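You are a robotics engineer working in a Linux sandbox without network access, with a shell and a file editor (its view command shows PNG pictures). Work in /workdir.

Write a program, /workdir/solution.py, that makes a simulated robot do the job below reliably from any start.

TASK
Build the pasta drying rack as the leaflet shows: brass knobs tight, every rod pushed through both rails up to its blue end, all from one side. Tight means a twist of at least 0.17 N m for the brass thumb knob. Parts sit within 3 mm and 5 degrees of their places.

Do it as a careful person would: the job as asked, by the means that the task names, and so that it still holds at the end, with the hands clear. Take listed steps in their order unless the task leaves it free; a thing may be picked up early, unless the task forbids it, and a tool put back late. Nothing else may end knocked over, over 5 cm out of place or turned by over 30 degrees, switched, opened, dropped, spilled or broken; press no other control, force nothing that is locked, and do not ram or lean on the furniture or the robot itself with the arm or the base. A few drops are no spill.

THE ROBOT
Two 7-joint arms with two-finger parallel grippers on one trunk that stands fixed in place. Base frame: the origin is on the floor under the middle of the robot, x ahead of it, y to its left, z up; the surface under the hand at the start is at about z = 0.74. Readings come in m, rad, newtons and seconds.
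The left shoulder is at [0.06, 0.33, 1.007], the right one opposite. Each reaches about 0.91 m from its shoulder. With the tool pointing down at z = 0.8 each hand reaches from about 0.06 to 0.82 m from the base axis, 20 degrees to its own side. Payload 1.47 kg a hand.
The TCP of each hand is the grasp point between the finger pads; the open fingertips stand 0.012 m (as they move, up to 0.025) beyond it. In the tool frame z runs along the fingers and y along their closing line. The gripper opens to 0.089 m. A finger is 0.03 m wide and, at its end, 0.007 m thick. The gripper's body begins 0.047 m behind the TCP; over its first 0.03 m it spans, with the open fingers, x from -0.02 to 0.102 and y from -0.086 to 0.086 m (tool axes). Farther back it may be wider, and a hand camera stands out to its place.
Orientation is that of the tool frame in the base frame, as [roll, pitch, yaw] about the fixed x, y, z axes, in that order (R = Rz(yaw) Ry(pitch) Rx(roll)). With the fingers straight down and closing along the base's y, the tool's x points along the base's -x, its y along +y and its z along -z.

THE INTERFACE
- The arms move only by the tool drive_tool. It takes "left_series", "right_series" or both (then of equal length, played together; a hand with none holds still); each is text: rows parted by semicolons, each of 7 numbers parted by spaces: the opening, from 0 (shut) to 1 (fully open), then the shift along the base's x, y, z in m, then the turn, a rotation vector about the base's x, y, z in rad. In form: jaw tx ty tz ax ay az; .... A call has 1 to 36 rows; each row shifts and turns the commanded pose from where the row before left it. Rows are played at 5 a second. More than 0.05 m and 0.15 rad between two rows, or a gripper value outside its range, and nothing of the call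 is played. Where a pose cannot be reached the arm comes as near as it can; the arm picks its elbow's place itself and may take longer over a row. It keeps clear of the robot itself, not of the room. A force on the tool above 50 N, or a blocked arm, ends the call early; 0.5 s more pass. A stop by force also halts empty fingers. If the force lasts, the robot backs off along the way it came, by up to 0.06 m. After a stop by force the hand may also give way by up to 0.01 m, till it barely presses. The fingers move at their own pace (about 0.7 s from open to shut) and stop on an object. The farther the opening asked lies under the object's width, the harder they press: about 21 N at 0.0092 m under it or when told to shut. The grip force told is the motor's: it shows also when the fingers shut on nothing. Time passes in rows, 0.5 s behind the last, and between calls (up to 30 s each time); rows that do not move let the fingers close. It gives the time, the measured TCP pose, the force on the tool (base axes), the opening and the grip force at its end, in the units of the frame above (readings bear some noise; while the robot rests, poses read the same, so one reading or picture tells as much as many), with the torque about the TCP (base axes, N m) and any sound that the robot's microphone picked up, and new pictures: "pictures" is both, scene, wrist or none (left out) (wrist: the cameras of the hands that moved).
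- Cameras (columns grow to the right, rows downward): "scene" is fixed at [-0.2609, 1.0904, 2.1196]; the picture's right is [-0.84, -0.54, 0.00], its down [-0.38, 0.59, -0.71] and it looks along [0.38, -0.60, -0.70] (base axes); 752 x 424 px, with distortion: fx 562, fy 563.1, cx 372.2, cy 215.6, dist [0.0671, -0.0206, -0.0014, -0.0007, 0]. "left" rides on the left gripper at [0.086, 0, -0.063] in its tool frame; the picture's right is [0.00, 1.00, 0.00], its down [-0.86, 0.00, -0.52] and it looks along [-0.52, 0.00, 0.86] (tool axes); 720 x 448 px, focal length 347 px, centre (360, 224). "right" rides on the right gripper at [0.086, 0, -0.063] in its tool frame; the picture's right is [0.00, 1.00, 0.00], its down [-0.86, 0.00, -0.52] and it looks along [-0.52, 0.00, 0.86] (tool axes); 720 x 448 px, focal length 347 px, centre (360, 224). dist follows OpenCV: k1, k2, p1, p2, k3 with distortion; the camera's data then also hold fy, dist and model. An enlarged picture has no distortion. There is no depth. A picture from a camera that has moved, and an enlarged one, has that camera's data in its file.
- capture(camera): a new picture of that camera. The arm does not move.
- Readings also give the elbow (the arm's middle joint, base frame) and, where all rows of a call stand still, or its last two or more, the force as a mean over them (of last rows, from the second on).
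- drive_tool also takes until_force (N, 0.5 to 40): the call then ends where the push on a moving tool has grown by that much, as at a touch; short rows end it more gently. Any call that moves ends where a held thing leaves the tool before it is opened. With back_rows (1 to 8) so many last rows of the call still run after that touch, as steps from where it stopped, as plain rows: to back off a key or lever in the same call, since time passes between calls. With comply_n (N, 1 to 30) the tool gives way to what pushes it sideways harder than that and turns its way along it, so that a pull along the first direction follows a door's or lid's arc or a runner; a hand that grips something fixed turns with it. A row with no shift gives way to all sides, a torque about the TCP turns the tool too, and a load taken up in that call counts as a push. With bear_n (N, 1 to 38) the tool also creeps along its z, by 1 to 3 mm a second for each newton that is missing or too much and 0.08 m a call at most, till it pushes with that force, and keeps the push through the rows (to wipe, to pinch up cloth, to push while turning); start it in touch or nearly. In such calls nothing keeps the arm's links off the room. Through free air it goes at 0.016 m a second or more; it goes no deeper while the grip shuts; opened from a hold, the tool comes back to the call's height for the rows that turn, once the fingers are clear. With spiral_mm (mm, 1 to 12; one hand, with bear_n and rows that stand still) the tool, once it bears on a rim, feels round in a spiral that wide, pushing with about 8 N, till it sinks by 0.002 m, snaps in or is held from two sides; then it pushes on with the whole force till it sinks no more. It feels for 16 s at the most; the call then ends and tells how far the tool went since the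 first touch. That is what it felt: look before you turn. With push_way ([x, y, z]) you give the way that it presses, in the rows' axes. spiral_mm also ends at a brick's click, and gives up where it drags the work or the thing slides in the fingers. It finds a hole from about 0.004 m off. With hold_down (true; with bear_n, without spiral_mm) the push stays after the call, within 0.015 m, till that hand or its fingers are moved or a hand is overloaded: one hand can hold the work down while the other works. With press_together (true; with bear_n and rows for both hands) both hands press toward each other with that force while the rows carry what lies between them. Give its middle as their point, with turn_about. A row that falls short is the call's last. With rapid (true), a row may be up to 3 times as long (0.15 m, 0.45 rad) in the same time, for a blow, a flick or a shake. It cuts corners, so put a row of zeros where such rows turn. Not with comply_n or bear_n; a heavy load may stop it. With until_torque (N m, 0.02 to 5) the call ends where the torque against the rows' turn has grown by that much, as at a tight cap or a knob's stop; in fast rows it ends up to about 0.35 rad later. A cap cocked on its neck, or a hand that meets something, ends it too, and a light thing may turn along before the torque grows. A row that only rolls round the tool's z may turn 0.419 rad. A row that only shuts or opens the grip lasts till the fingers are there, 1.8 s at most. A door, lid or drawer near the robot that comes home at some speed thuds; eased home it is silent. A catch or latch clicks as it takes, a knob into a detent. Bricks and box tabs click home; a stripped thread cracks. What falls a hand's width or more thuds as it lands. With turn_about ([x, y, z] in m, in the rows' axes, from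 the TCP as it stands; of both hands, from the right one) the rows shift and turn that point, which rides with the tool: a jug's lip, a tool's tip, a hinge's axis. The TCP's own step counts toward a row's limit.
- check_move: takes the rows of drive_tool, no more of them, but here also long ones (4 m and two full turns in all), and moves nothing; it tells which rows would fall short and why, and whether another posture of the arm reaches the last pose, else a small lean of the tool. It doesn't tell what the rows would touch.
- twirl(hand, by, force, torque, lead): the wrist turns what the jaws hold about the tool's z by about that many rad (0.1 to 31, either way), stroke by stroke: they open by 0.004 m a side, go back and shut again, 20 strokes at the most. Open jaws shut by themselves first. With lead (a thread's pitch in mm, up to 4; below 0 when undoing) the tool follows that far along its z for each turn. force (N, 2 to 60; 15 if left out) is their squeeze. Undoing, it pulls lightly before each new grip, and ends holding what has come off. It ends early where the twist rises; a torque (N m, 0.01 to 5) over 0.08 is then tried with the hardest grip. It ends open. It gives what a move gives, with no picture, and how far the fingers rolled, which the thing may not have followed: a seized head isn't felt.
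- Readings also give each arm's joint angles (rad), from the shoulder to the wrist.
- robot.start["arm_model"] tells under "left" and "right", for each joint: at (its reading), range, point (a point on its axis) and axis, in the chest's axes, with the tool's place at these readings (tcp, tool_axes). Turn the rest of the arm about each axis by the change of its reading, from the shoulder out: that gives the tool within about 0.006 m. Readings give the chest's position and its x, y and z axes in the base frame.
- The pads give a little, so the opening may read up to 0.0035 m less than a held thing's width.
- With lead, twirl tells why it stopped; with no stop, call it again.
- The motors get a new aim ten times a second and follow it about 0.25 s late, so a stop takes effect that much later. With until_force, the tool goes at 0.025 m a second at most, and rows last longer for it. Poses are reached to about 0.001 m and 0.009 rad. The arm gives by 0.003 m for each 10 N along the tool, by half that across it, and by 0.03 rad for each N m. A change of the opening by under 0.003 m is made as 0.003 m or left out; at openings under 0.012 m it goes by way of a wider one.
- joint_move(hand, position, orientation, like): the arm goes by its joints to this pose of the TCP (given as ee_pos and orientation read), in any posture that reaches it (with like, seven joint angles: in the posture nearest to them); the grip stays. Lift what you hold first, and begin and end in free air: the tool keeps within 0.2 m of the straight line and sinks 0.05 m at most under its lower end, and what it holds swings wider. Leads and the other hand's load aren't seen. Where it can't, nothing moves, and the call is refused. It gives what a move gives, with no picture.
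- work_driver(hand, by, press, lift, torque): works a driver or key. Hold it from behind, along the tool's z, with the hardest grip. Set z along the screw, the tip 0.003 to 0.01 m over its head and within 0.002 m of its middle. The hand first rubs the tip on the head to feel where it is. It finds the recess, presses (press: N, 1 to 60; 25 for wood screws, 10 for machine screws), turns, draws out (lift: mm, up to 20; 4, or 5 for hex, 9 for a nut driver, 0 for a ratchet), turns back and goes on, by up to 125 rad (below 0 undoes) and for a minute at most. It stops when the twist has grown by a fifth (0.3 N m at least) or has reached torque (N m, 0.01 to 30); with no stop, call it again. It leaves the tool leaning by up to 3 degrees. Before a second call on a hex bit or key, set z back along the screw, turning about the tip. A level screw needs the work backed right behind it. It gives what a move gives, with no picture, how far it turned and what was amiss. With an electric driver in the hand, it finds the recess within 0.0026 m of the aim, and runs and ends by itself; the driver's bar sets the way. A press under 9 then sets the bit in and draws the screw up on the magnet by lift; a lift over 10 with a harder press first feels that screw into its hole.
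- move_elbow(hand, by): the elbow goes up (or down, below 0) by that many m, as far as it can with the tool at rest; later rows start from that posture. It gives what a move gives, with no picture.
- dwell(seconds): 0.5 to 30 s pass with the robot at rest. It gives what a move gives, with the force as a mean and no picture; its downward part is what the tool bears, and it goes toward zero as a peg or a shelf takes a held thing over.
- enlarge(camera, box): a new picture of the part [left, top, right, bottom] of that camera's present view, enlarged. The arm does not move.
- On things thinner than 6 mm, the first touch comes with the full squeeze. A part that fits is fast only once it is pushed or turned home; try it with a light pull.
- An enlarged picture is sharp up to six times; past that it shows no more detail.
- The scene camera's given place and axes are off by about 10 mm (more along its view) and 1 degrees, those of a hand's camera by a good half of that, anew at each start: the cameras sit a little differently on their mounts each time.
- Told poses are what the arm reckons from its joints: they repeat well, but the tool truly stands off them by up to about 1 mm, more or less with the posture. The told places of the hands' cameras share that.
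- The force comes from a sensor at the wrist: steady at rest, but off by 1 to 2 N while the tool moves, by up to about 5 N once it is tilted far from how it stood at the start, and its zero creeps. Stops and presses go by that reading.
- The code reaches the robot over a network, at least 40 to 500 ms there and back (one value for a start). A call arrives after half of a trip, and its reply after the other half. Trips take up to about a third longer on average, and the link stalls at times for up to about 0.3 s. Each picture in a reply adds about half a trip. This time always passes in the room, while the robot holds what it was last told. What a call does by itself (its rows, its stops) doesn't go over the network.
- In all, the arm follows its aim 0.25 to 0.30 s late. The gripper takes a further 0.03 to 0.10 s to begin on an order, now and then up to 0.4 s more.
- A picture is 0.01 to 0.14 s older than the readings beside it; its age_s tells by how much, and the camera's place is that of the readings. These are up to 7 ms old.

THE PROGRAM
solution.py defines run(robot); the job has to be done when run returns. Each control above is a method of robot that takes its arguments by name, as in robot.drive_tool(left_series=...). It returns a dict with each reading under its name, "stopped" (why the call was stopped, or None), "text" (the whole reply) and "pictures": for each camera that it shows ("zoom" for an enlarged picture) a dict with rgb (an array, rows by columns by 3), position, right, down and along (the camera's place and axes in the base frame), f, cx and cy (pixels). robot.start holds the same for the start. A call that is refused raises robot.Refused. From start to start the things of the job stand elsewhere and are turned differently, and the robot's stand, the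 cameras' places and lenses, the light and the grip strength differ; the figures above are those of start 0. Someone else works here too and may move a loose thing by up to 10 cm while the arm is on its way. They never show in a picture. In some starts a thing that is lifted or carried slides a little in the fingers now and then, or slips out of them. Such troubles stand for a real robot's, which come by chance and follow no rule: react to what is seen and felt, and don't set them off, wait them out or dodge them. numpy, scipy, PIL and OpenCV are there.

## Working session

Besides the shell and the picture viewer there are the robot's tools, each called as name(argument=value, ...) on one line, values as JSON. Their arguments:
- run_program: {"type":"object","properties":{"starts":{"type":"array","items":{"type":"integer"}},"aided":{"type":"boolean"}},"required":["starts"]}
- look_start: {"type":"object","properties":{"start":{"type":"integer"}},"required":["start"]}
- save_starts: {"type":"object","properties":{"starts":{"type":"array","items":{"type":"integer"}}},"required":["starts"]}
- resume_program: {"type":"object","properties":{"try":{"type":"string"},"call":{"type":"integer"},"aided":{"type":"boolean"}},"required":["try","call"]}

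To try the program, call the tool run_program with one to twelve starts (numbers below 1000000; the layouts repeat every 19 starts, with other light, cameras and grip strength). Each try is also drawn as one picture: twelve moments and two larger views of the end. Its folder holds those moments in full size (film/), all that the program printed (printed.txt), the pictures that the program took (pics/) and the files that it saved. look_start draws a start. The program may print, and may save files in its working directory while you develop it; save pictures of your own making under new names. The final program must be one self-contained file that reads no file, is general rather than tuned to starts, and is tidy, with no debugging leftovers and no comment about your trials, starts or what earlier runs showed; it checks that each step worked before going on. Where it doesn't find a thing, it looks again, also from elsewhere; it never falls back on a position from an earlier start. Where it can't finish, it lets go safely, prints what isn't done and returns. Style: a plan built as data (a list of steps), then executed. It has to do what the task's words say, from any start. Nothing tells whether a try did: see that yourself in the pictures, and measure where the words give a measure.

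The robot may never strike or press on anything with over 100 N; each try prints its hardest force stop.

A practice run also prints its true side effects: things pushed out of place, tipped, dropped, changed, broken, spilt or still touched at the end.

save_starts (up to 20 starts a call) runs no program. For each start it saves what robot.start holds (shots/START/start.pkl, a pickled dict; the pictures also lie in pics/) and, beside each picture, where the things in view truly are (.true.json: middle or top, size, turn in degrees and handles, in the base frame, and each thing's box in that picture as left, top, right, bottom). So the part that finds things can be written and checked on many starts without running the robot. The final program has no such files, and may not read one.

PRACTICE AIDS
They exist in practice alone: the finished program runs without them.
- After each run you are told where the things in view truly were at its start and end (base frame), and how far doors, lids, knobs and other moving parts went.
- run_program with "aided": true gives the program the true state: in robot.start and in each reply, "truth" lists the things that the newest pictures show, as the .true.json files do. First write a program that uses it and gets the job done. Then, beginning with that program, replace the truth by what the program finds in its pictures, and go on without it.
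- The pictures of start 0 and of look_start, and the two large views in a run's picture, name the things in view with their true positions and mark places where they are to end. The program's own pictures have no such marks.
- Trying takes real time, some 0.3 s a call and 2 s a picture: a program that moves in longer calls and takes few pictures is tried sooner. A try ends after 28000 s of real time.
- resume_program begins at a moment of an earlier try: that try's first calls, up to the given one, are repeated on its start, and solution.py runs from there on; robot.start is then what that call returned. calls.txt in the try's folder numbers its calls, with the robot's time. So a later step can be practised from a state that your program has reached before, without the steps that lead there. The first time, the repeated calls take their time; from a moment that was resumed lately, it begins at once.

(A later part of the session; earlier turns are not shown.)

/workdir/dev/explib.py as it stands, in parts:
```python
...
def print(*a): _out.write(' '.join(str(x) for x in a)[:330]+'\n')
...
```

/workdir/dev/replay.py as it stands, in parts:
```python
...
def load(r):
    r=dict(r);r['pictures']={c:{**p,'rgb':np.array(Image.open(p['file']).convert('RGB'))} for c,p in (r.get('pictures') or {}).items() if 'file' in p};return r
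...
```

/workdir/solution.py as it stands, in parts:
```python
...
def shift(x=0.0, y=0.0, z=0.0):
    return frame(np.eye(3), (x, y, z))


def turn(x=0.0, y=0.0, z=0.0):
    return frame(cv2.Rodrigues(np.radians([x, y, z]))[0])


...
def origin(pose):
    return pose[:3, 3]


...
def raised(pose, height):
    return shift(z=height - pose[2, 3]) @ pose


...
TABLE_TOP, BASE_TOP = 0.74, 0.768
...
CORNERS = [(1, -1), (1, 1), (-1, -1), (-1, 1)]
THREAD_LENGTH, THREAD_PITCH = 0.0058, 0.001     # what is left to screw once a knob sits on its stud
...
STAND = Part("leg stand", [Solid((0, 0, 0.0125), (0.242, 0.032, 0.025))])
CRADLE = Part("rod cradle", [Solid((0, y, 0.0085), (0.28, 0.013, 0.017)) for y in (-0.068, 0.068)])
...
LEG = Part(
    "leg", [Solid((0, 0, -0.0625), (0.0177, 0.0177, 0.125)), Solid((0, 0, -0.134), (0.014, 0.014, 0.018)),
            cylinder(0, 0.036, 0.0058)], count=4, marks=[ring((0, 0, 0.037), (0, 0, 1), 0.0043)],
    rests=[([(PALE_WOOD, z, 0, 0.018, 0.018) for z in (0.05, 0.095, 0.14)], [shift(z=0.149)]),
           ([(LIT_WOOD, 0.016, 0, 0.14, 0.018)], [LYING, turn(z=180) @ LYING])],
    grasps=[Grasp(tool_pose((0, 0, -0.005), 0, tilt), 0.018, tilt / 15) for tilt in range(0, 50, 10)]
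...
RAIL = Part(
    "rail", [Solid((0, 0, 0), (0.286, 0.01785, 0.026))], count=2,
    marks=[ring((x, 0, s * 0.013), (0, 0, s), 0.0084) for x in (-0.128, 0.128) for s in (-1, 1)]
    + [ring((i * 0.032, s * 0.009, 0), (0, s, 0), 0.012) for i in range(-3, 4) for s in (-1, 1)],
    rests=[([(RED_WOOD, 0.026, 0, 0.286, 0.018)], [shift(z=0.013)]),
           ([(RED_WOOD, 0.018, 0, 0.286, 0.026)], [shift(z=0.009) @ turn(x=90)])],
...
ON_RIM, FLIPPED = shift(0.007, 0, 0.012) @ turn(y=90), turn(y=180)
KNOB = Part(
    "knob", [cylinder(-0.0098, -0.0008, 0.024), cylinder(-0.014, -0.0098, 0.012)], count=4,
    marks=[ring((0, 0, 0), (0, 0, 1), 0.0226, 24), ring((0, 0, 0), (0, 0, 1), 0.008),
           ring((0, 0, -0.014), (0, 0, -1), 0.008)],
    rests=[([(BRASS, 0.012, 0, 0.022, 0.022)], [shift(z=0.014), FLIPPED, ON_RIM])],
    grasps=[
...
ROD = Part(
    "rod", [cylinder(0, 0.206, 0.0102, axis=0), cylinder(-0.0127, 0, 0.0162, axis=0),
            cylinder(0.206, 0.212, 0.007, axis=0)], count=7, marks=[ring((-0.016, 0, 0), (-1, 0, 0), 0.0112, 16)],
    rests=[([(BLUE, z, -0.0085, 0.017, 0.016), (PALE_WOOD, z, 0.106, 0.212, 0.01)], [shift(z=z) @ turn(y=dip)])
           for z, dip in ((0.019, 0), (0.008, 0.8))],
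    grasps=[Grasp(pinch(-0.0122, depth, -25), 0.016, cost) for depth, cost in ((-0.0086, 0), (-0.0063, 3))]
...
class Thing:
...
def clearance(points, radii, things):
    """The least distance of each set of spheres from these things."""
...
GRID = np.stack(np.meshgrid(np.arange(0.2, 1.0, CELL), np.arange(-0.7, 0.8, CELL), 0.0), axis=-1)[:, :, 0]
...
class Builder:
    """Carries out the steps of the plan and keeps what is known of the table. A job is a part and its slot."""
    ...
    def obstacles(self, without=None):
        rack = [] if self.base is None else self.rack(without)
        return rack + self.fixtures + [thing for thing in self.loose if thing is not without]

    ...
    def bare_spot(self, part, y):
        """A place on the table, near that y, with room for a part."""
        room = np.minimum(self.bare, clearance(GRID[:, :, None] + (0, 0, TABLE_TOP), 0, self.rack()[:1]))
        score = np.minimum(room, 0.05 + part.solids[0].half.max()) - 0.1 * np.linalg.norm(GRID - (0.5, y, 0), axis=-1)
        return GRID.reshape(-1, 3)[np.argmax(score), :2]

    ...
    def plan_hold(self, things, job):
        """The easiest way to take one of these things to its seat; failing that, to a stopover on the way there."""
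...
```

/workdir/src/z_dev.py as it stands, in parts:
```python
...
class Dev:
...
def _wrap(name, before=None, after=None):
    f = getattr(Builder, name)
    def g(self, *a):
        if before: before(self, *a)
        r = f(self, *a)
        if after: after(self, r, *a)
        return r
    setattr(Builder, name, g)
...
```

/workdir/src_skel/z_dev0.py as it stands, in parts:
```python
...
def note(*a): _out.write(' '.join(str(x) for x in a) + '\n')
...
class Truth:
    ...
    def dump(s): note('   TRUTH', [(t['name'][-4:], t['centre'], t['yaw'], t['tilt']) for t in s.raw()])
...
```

View /workdir/runs/026_start311/film.png

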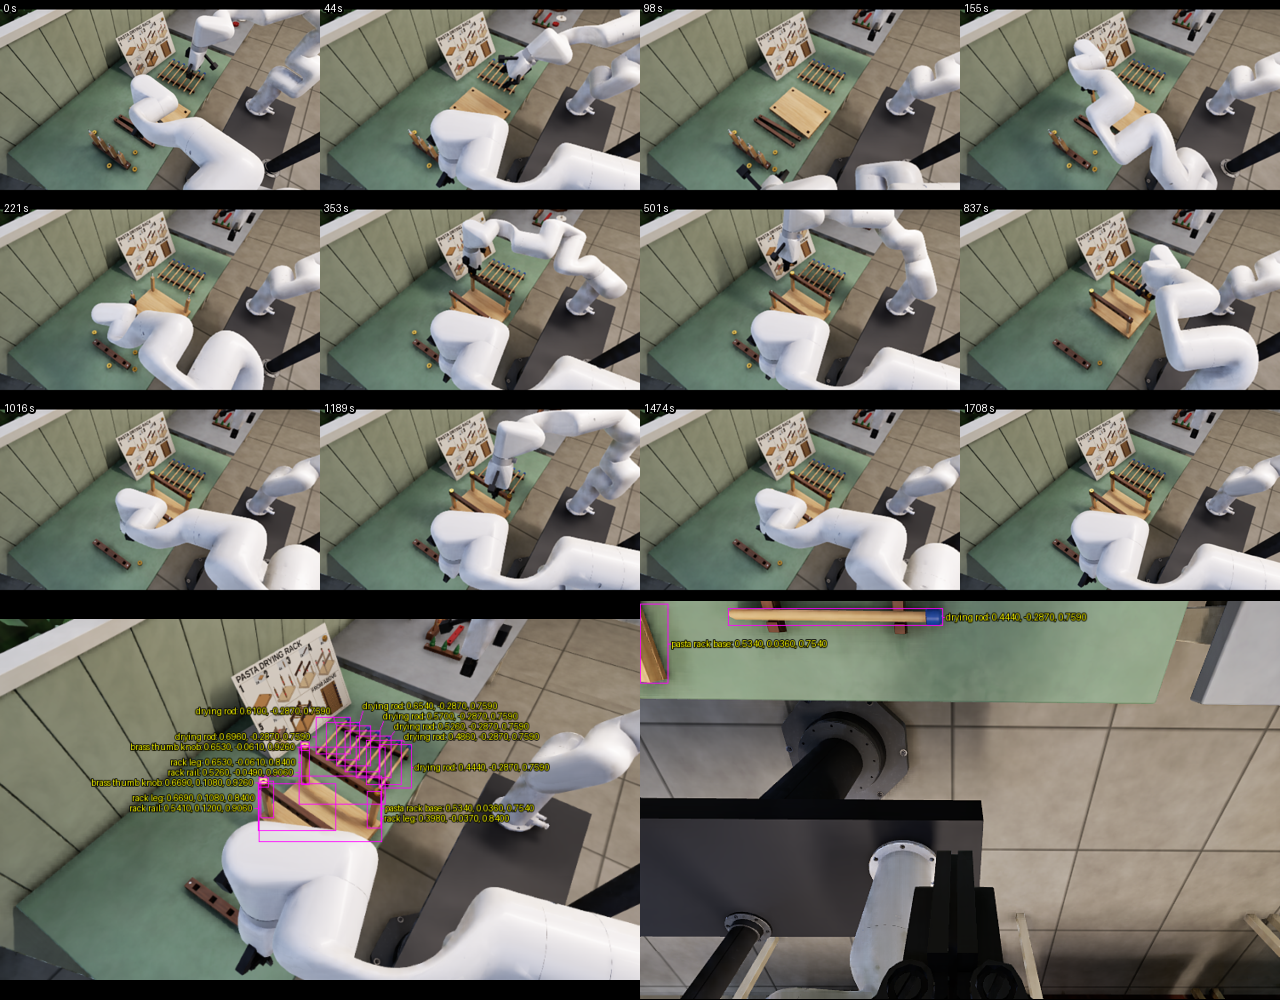

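View /workdir/runs/026_start309/film.png

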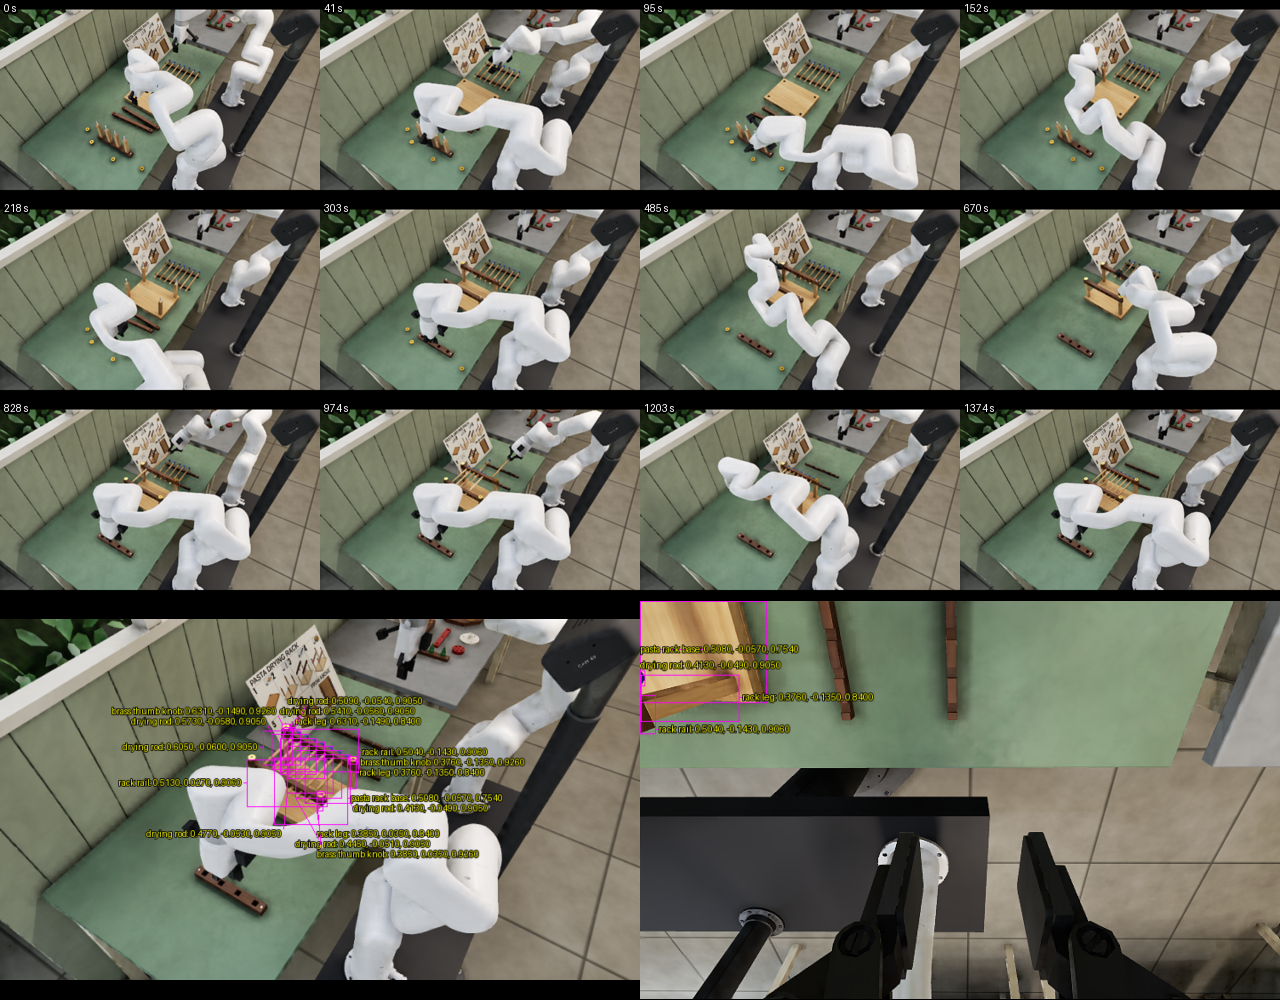

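```bash
cd /workdir; cat build.sh; cat src/z_dev.py; ls dev; sed -n 1,80p dev/fake.py; sed -n 225,300p runs/026_start311/calls.txt | awk '{printf "%s:%s:%s ", $1,$2,$4}'
```

```text
#!/bin/bash
# ./build.sh [final]
cd /workdir/src
cat a_geometry.py b_arm.py b_shapes.py c_parts.py d_eyes.py e_build.py > ../solution.py
[ "$1" = final ] || cat z_dev.py >> ../solution.py
wc -l ../solution.py


# ================================================================ development logging
import pickle, sys as _sys, time as _time, traceback as _tb
np.set_printoptions(precision=4, suppress=True, linewidth=200)
TIME_LIMIT = 2700; MAX_TROUBLES = 12
class Dev:
    out = None; robot = None; builder = None; step = ''; fits = []; troubles = 0
def note(*a): Dev.out.write(' '.join(str(x) for x in a) + '\n')
def print(*a):
    note('PRINT', *a); Dev.troubles += 1
    if Dev.troubles > MAX_TROUBLES: raise SystemError('too many troubles')
def _six(P): return np.r_[origin(P) * 1000, np.degrees(rotation_vector(P))].round(1)
class Recorder:
    def __init__(s, robot):
        s.robot = robot; s.start = robot.start; s.Refused = robot.Refused; s.calls = 0; s.time = 0
        s.log = [dict(name='start', reply=s.strip(robot.start))]; s.truth = robot.start.get('truth')
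    def strip(s, r):
        r = dict(r); r['pictures'] = {k: {a: b for a, b in p.items() if a != 'rgb'} for k, p in (r.get('pictures') or {}).items()}; return r
    def __getattr__(s, name):
        def call(**kw):
            if s.time > TIME_LIMIT: raise SystemError('time limit')
            try: r = getattr(s.robot, name)(**kw)
            except s.Refused as e:
                s.log.append(dict(name=name, kw=kw, reply={}, refused=str(e))); raise
            s.calls += 1; s.time = r.get('time', s.time)
            s.log.append(dict(name=name, kw=kw, reply=s.strip(r), wall=_time.time(), tag=Dev.step))
            if r.get('pictures') and name != 'enlarge': s.truth = r.get('truth')
            extra = [l for l in r['text'].split('\n') if l and not l.startswith(('time', 'left_', 'right_', 'chest', 'fingers rolled', 'strokes', 'stops so far', 'hardest press')) and 'joints allow' not in l and 'force on the tool changed' not in l]
            if extra and name in ('drive_tool', 'joint_move', 'twirl'): note('     call', s.calls, 't', s.time, r.get('fingers rolled', ''), [e[:150] for e in extra])
            return r
        return call
    def save(s): pickle.dump(s.log, open('log.pkl', 'wb')); pickle.dump(Dev.fits, open('fits.pkl', 'wb'))
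def _true(thing):
    """truth minus belief, mm"""
    T = Dev.robot.truth or []
    c = place(thing.pose, {LEG: (0, 0, -.053), KNOB: (0, 0, -.007), ROD: (.0975, 0, 0), RAIL: (0, 0, 0), BASE: (0, 0, -.014)}[thing.part])
    t = min((t for t in T if thing.part.name in t['name']), key=lambda t: np.linalg.norm(t['centre'] - c), default=None)
    if t is None or np.linalg.norm(t['centre'] - c) > .15: return '-'
    return f"{((t['centre'] - c) * 1000).round(1)} tilt {t['tilt']:.0f}"
_vinit = View.__init__
def _view(self, picture, arm): _vinit(self, picture, arm); self.call = Dev.robot.calls; self.gap = float(arm.reading('finger_gap'))
View.__init__ = _view
_fit = fit
def fit(things, views, others, spread, pivot=None):
    motion, share = _fit(things, views, others, spread, pivot)
    f = _sys._getframe(1); who = f.f_back.f_code.co_name if f.f_code.co_name == 'locate' else f.f_code.co_name
    if who not in ('<genexpr>', '<listcomp>', 'find', 'rate'):
        Dev.fits.append(dict(who=who, step=Dev.step, things=[(t.part.name, t.pose) for t in things], others=[(t.part.name, t.pose) for t in others], views=[(v.call, v.arm.side, v.gap) for v in views], mount=views[0].arm.mount, correction=views[0].arm.correction, spread=np.array(spread), pivot=pivot, motion=motion, share=share, call=Dev.robot.calls))
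        P = shift(*origin(things[0].pose)) if pivot is None else pivot
        note(f'   c{Dev.robot.calls} {who} {things[0].part.name} {share:.2f}' + ' LOW' * int(share < FOUND + .1), _six(inverse(P) @ motion @ P), 'true', _true(Thing(things[0].part, motion @ things[0].pose)) if who != 'sight_seat' else '')
    return motion, share
_find = find
def find(part, views, others, count, *a):
    t = _time.process_time(); F = _find(part, views, others, count, *a)
    note('   find', part.name, len(F), 'of', count, f'{_time.process_time() - t:.0f}s', [f.middle().round(3).tolist() for f in F]); return F
_cal = calibrate
def calibrate(arm, base, views):
    r = _cal(arm, base, views); note('   cal', arm.side, round(r, 2), _six(arm.correction), _true(base), 'ahead', _six(inverse(CAMERA_MOUNT) @ arm.mount)[2]); return r
def _wrap(name, before=None, after=None):
    f = getattr(Builder, name)
    def g(self, *a):
        if before: before(self, *a)
        r = f(self, *a)
        if after: after(self, r, *a)
        return r
    setattr(Builder, name, g)
def _step(b, step, *d):
    Dev.builder = b; Dev.step = step.__name__ + ' ' + ' '.join(str(getattr(x, 'name', x)) for x in d); note('===', Dev.step, 't', Dev.robot.time, 'call', Dev.robot.calls)
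    if Dev.robot.calls: Dev.robot.save()
_wrap('attempt', _step)
def _hold(b, h, things, job):
    put = h.put.pose @ h.grasp.pose
    note('   hold', h.arm.side, h.thing.middle().round(3), 'grasp', job[0].grasps.index(h.grasp), 'lean', split_pose(h.tool())[1].round()[:2], split_pose(put)[1].round()[:2], 'roll', round(h.arm.roll(h.tool())), round(h.arm.roll(put)), 'stretch', round(h.arm.stretch(h.tool()), 2), round(h.arm.stretch(put), 2), *(['STOPOVER', _six(h.put.pose)] if h.put.twist is None else []))
_wrap('plan_hold', after=_hold)
_wrap('push', after=lambda b, r, arm, job, goal: note('   push', job[0].name, 'home' if r else 'MISSED', _six(inverse(goal) @ arm.carried()[0].pose), 'touch' if arm.reply['stopped'] else 'free', arm.reading('contact_force').round(1)))
_wrap('press', lambda b, arm, job, goal: setattr(Dev, 'short', b.mounted[job]), lambda b, r, arm, job, goal: note('   press', job[0].name, round(Dev.short * 1000, 1), '->', round(r * 1000, 1)))
_wrap('draw_out', after=lambda b, r, *a: r or note('   STUCK'))
_wrap('put_down', after=lambda b, r, arm, pose: note('   put_down', _six(pose), 'c', Dev.robot.calls))
_ffh = Arm.feel_for_hole
def _f(arm):
    p = arm.pose(); t = Dev.robot.time; _ffh(arm); note('   SPIRAL', ((origin(arm.pose()) - origin(p)) * 1000).round(1), round(Dev.robot.time - t, 1), 's stopped:', arm.reply['stopped'], arm.reading('contact_force'), [l for l in arm.reply['text'].split('\n') if not l.startswith(('left_', 'right_', 'chest', 'time'))])
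Arm.feel_for_hole = _f
_wrap('examine', after=lambda b, r, things: note('   examine', things[0].part.name, len(things), things[0].middle().round(3), 'c', Dev.robot.calls, f'{r[0]:.2f}', r[1].middle().round(3), 'axes', r[1].pose[2, :3].round(2), 'true', _true(r[1])))
_wrap('survey', after=lambda b, r: note('   surveyed t', Dev.robot.time, 'missing', [b.missing(p) for p in LOOSE_PARTS], 'strays', [(t.part.name, t.middle().round(3)) for t in b.loose if t.stray]))
_wrap('measure', after=lambda b, r, job, view: note('   short', job[0].name, job[1], round(b.mounted[job] * 1000, 1)))
_wrap('pull_needed', after=lambda b, r: note('   pull', round(r, 3)))
_wrap('let_go', lambda b: note('   TRUTH', [(t['name'][-4:], t['centre'], t['yaw'], t['tilt']) for t in Dev.robot.truth or []]))
_run = run
def run(robot):
    Dev.out = open('out.txt', 'w', buffering=1); Dev.robot = Recorder(robot)
    try: _run(Dev.robot)
    except Exception: note(_tb.format_exc())
    note('END t', Dev.robot.time, 'calls', Dev.robot.calls); Dev.robot.save()
cal0.py
cal1.py
calls.py
data.py
drops.py
e1.py
e2.py
e3.py
e4.py
e5.py
e6.py
e7.py
ed.py
explib.py
fake.py
leaf.py
leaf2.py
lean.py
meas.py
mk_resume.py
q.py
reach.py
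replay.py
show_fits.py
slips.py
t10.py
t11.py
t12.py
t13.py
t14.py
t15.py
t16.py
t17.py
t18.py
t2.py
t20.py
t21.py
t22.py
t23.py
t24.py
t25.py
t26.py
t27.py
t28.py
t29.py
t3.py
t30.py
t31.py
t32.py
t33.py
t34.py
t35.py
t36.py
t37.py
t38.py
t39.py
t4.py
t40.py
t41.py
t42.py
t43.py
t44.py
t45.py
t46.py
t47.py
t48.py
t49.py
t5.py
t50.py
t51.py
t52.py
t53.py
t6.py
t7.py
t8.py
t9.py
t_cal.py
t_col.py
t_col2.py
t_det.py
t_lens.py
v0.py
verify.py
x_drop.py
x_inject.py
x_inject2.py
# kinematic stand-in for the robot with stubbed vision: checks row limits, reach and the program's logic
import sys,os,pickle,json,types,re,numpy as np
from scipy.spatial.transform import Rotation as Rot
root='/workdir';src=open(root+'/solution.py').read();os.makedirs(f'/tmp/fake{os.getpid()}',exist_ok=True);os.chdir(f'/tmp/fake{os.getpid()}')
def trial(i,hook=None):
    m=types.ModuleType('sol');sys.modules['sol']=m;exec(compile(src,root+'/solution.py','exec'),m.__dict__);G=m.__dict__
    d=pickle.load(open(f'{root}/shots/{i}/start.pkl','rb'));th={}
    for c in('scene','left','right'):
        for t in json.load(open(f'{root}/shots/{i}/pics/000_{c}.true.json'))['things']: th[t['name'],tuple(t['centre'])]=t
    th=list(th.values());kn=[t for t in th if 'knob' in t['name']]
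    for t in kn[:4-len(kn)]: th.append({**t,'centre':[t['centre'][0]-.02,t['centre'][1]+.04,.747]})
    shift,turn,Thing=m.shift,m.turn,m.Thing
    def tt(t):
        n=t['name'];P=shift(*t['centre'])
        if 'base' in n: return Thing(m.BASE,P@shift(z=.014)@turn(z=(t['yaw']+180)%180-90))
        if 'leg' in n: return Thing(m.LEG,P@shift(z=.053)@turn(z=t['yaw']))
        if 'rail' in n: return Thing(m.RAIL,P@turn(z=t['yaw']+90))
        if 'knob' in n: return Thing(m.KNOB,P@shift(z=.007))
        if 'rod' in n: return Thing(m.ROD,P@turn(z=(t['yaw']+90)%180)@shift(x=-.0975))
    T=[x for x in map(tt,th) if x]
    if hook: hook(m,T)
    m._fit=lambda *a:(np.eye(4),.9);m._cal=lambda *a:.9;m._find=lambda part,v,o,c,*a:[t for t in T if t.part is part][:c]
    m.spots=lambda *a:[(.8,next(t.pose for t in T if t.part is m.BASE))]
    m.bare_table=lambda v,o:np.float32(np.minimum(m.clearance(m.GRID[:,:,None]+(0,0,.745),0,o),np.minimum(m.GRID[...,0]-.33,.85-m.GRID[...,0])).clip(0));m.Dev.x=float(os.environ.get('X',0))
    class F:
        Refused=KeyError
        def __init__(s):
            s.P={h:G['frame'](Rot.from_euler('xyz',d[h+'_orientation']).as_matrix(),d[h+'_ee_pos']) for h in('left','right')};s.gap={'left':.0889,'right':.0889};s.t=0;s.shut=0;s.start=s.rep(['left','right']);s.B=None
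        def rep(s,pics=()):
            r={'time':round(s.t,1),'text':'time','stopped':None,'chest position':[0,0,1.007],'truth':[],'pictures':{}}
            for h,P in s.P.items():
                r[h+'_ee_pos']=P[:3,3].copy();r[h+'_orientation']=Rot.from_matrix(P[:3,:3]).as_euler('xyz');r[h+'_finger_gap']=s.gap[h];r[h+'_joint angles']=np.zeros(7);r[h+'_contact_force']=np.zeros(3)
                C=P@G['CAMERA_MOUNT']
                if h in pics: r['pictures'][h]=dict(rgb=np.zeros((448,720,3)),f=347,cx=360,cy=224,position=C[:3,3],right=C[:3,0],down=C[:3,1],along=C[:3,2])
            return r
        def drive_tool(s,pictures,**kw):
            h='left' if 'left_series' in kw else 'right';rows=[np.array(r.split(),float) for r in kw[h+'_series'].split(';')];assert len(rows)<=36
            a=m.Dev.builder.arms[h];cut=0
            if 'until_force' in kw and len(rows)>5: cut=(0 if a.load.part is m.ROD else 2) if a.load else (3 if 'tighten' in m.Dev.step else 5)
            stop=cut>0
            for r in rows[:-cut] if stop else rows:
                w=np.linalg.norm(r[4:]);assert np.linalg.norm(r[1:4])<=.05 and (w<=.15 or w<=.419 and not r[1:4].any()),r
                s.P[h]=G['frame'](Rot.from_rotvec(r[4:]).as_matrix()@s.P[h][:3,:3],s.P[h][:3,3]+r[1:4]);s.t+=.2
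                b=m.Dev.builder;a=b.arms[h]
                if a.stretch(s.P[h])>.645: m.note('STRETCH',a.stretch(s.P[h]),s.P[h][:3,3])
                if abs(a.roll(s.P[h]))>150 and s.t>8: m.note('ROLL',a.roll(s.P[h]))
                if s.P[h][2,3]>1.16: m.note('HIGH',s.P[h][:3,3])
                if r[0]==0 and not s.shut: s.gap[h]=s.gap[h]-.010
                elif r[0]>0: s.gap[h]=r[0]*.0889
                s.shut=r[0]==0
            s.t+=.6;r=s.rep([h] if pictures!='none' else [])
            if stop: r['stopped']='touch'
            return r
        def joint_move(s,hand,position,orientation,like): s.P[hand]=G['frame'](Rot.from_euler('xyz',orientation).as_matrix(),position);s.t+=3;return s.rep()
        def twirl(s,**kw): s.t+=30;r=s.rep();r['stopped']='torque';return r
        def check_move(s,**kw): return {'text':''}
        def enlarge(s,camera,box): r=s.rep([camera]);r['pictures']={'zoom':r['pictures'][camera]};return r
    G['run'](F());m.Dev.out.close()
    return open('out.txt').read()
if __name__=='__main__':
  for i in map(int,sys.argv[2:]):
    o=trial(i).split('\n')
    print('#####',i);print('\n'.join(l[:200] for l in o if re.search(sys.argv[1],l)))
225:517.9:drive_tool 226:518.0:enlarge 227:520.8:drive_tool 228:521.8:drive_tool 229:522.1:enlarge 230:524.8:drive_tool 231:525.8:drive_tool 232:526.0:enlarge 233:560.6:drive_tool 234:561.7:drive_tool 235:564.2:drive_tool 236:565.2:drive_tool 237:566.7:drive_tool 238:570.6:drive_tool 239:571.6:drive_tool 240:571.8:enlarge 241:573.6:drive_tool 242:576.0:drive_tool 243:577.0:drive_tool 244:578.2:drive_tool 245:579.2:drive_tool 246:583.5:drive_tool 247:584.6:drive_tool 248:586.2:drive_tool 249:587.7:drive_tool 250:591.3:drive_tool 251:594.7:drive_tool 252:599.4:drive_tool 253:603.7:drive_tool 254:607.7:drive_tool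 255:611.2:drive_tool 256:616.1:drive_tool 257:619.5:drive_tool 258:624.3:drive_tool 259:628.5:drive_tool 260:632.2:drive_tool 261:635.7:drive_tool 262:640.6:drive_tool 263:644.9:drive_tool 264:648.5:drive_tool 265:652.0:drive_tool 266:670.2:twirl 267:671.3:drive_tool 268:672.5:drive_tool 269:673.4:drive_tool 270:676.2:drive_tool 271:677.2:drive_tool 272:712.6:drive_tool 273:713.7:drive_tool 274:716.3:drive_tool 275:717.3:drive_tool 276:718.8:drive_tool 277:723.4:drive_tool 278:724.5:drive_tool 279:724.6:enlarge 280:726.6:drive_tool 281:728.5:drive_tool 282:745.7:drive_tool 283:747.1:drive_tool 284:747.9:drive_tool 285:749.0:drive_tool 286:749.1:enlarge 287:751.1:drive_tool 288:753.0:drive_tool 289:759.3:drive_tool 290:760.3:drive_tool 291:761.4:drive_tool 292:762.4:drive_tool 293:766.3:drive_tool 294:767.4:drive_tool 295:768.9:drive_tool 296:770.4:drive_tool 297:775.0:drive_tool 298:779.3:drive_tool 299:783.3:drive_tool 300:786.8:drive_tool 
```

```bash
cd /workdir; ./build.sh; mkdir -p /tmp/w; cat > dev/t60.py <<'E'
import sys,types,pickle,numpy as np,time
src=open('/workdir/solution.py').read();m=types.ModuleType('sol');sys.modules['sol']=m;exec(compile(src,'sol','exec'),m.__dict__)
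from sol import *
m.Dev.out=sys.stdout
d=pickle.load(open('/workdir/shots/7/start.pkl','rb'))
class R: start=d;calls=0;truth=[];time=0
m.Dev.robot=R
def setup():
    b=Builder(R);b.base=shift(.534,.036,BASE_TOP)@turn(z=-5);b.middle=origin(raised(b.base,TABLE_TOP))
    b.mounted={j:0. for j in [(LEG,c) for c in CORNERS]+[(RAIL,s) for s in(-1,1)]}|{(KNOB,c):-THREAD_LENGTH/2 for c in CORNERS[:3]}
    b.fixtures=[Thing(STAND,shift(.598,.395,TABLE_TOP)),Thing(CRADLE,shift(.57,-.287,TABLE_TOP))]
    b.loose=[Thing(ROD,shift(x,-.287,.759)@turn(z=90)@shift(x=-.0975)) for x in(.444,.486,.526,.57,.61,.654,.696)]
    b.bare=np.float32(np.minimum(clearance(GRID[:,:,None]+(0,0,.745),0,b.obstacles()),np.minimum(GRID[...,0]-.39,.86-GRID[...,0])).clip(0))
    return b
if __name__=='__main__':
  for name,P in (('down',shift(z=.014)),('up',FLIPPED)):
    b=setup();k=Thing(KNOB,shift(.447,.349,TABLE_TOP)@P,True);b.loose.append(k);t=time.time()
    try: h=b.plan_hold([k],(KNOB,(-1,1)))
    except Mishap as e: print(name,e)
    print(name,time.time()-t,[b.bare_spot(KNOB,y) for y in(-.3,0,.3)])
E
python3 dev/t60.py
```

```text
1675 ../solution.py
   hold left [0.447 0.349 0.749] grasp 2 lean [0. 0.] [0. 0.] roll -3 24 stretch 0.31 0.38
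PRINT down 1.2881724834442139 [array([ 0.5 , -0.46]), array([0.53 , 0.209]), array([0.5  , 0.299])]
   hold left [0.447 0.349 0.745] grasp 17 lean [ 46. -46.] [-22.  13.] roll 44 62 stretch 0.23 0.43 STOPOVER [497.4 294.4 756.   90.7  52.4 -90.7]
PRINT up 33.35212469100952 [array([ 0.5 , -0.46]), array([0.53 , 0.209]), array([0.5  , 0.299])]
```

```bash
cd /workdir; cat dev/x_inject2.py; for s in 301 303 305 306 307 308; do echo $s; cat runs/026_start$s/printed.txt; done; nproc; free -g | head -2
```

```text
# ---- forced drops within the real flow
Dev.drop = None; Dev.todo = None
_play = Arm.play
def _p(arm, poses, openings=None, pictures="none", **options):
    if Dev.drop is not None and arm.load and len(poses) > 1 and not options:
        if Dev.drop < len(poses):
            k = max(int(Dev.drop), 0); Dev.drop = None; w = float(arm.reading('finger_gap')) + 0.006; arm.load = None
            note('   DROP at', origin(poses[k]).round(3), 'row', k, 'of', len(poses))
            poses = poses[:k + 4]; _play(arm, poses, [0] * k + [w] * (len(poses) - k)); raise Slip('forced')
        Dev.drop -= len(poses)
    return _play(arm, poses, openings, pictures, **options)
Arm.play = _p
_fetch = Builder.fetch
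def _ft(b, job):
    if Dev.todo is None:
        Dev.rng = rng = np.random.default_rng(int(Dev.robot.start['left_ee_pos'][1] * 1e4) + 2000)
        Dev.todo = [(KNOB, CORNERS[rng.integers(4)]), [(LEG, CORNERS[rng.integers(4)]), (LEG, CORNERS[rng.integers(4)]), (RAIL, (-1, 1)[rng.integers(2)]), (ROD, int(rng.integers(-3, 4)))][rng.integers(4)]]
        if min(np.linalg.norm(np.subtract(Dev.robot.start['pictures']['left']['position'], p)) for p in [[0.2905, 0.1071, 1.1342], [0.3127, 0.2315, 1.112]]) < 0.001: Dev.todo = []
        note('   TODO', [(p.name, s) for p, s in Dev.todo])
    Dev.drop = None
    if job in Dev.todo: Dev.todo.remove(job); Dev.drop = Dev.rng.uniform(2, 14)
    return _fetch(b, job)
Builder.fetch = _ft
_lg = Builder.let_go
def _l(b): Dev.drop = None; _lg(b)
Builder.let_go = _l
301
Trouble in mount: the part slipped out of the fingers
Trouble in mount: the part slipped out of the fingers
The rack is built.
303
Trouble in mount: the fingers met something beside the rail
Trouble in mount: the rod does not go in
The rack is built.
305
Trouble in mount: the part slipped out of the fingers
Trouble in mount: the knob is not where it was
Trouble in mount: the part slipped out of the fingers
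Trouble in mount: the part slipped out of the fingers
Trouble in mount: the left hand can't reach its aim
The rack is built.
306
Trouble in mount: the knob is not where it was
The rack is built.
307
Trouble in mount: the left hand can't reach its aim
Trouble in mount: the knob is not between the fingers
The rack is built.
308
Trouble in mount: the part slipped out of the fingers
Trouble in mount: the part slipped out of the fingers
Trouble in mount: the part slipped out of the fingers
The rack is built.
2
               total        used        free      shared  buff/cache   available
Mem:               3           0           3           0           0           3
```

```bash
cd /workdir; cat > dev/x_dump.py <<'E'

# ---- the planner's state at each survey and failed plan
MAX_TROUBLES = 7; Dev.dumps = 0
def _dump(b, why, things=(), job=None):
    Dev.dumps += 1; T = lambda L: [(t.part.name, t.pose, t.stray) for t in L]
    pickle.dump(dict(why=why, call=Dev.robot.calls, base=b.base, middle=b.middle, mounted={(p.name, s): v for (p, s), v in b.mounted.items()}, loose=T(b.loose), fixtures=T(b.fixtures), bare=np.float16(b.bare), tried=b.tried, things=T(things), job=job and (job[0].name, job[1]), chroma={h: a.table_chroma for h, a in b.arms.items()}, correction={h: a.correction for h, a in b.arms.items()}, mount={h: a.mount for h, a in b.arms.items()}, truth=Dev.robot.truth), open(f'state{Dev.dumps:02d}.pkl', 'wb'))
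    note('   DUMP', Dev.dumps, why)
_wrap('survey', after=lambda b, r: _dump(b, 'survey'))
_ph = Builder.plan_hold
def _ph2(b, things, job):
    try: return _ph(b, things, job)
    except Mishap: _dump(b, 'noplan', things, job); raise
Builder.plan_hold = _ph2
E
./build.sh; cat dev/x_dump.py >> solution.py; timeout 300 python3 dev/fake.py 'DUMP|PRINT|END|Error' 7
```

```text
1675 ../solution.py
##### 7
PRINT The rack is built.
END t 900.6 calls 447
```

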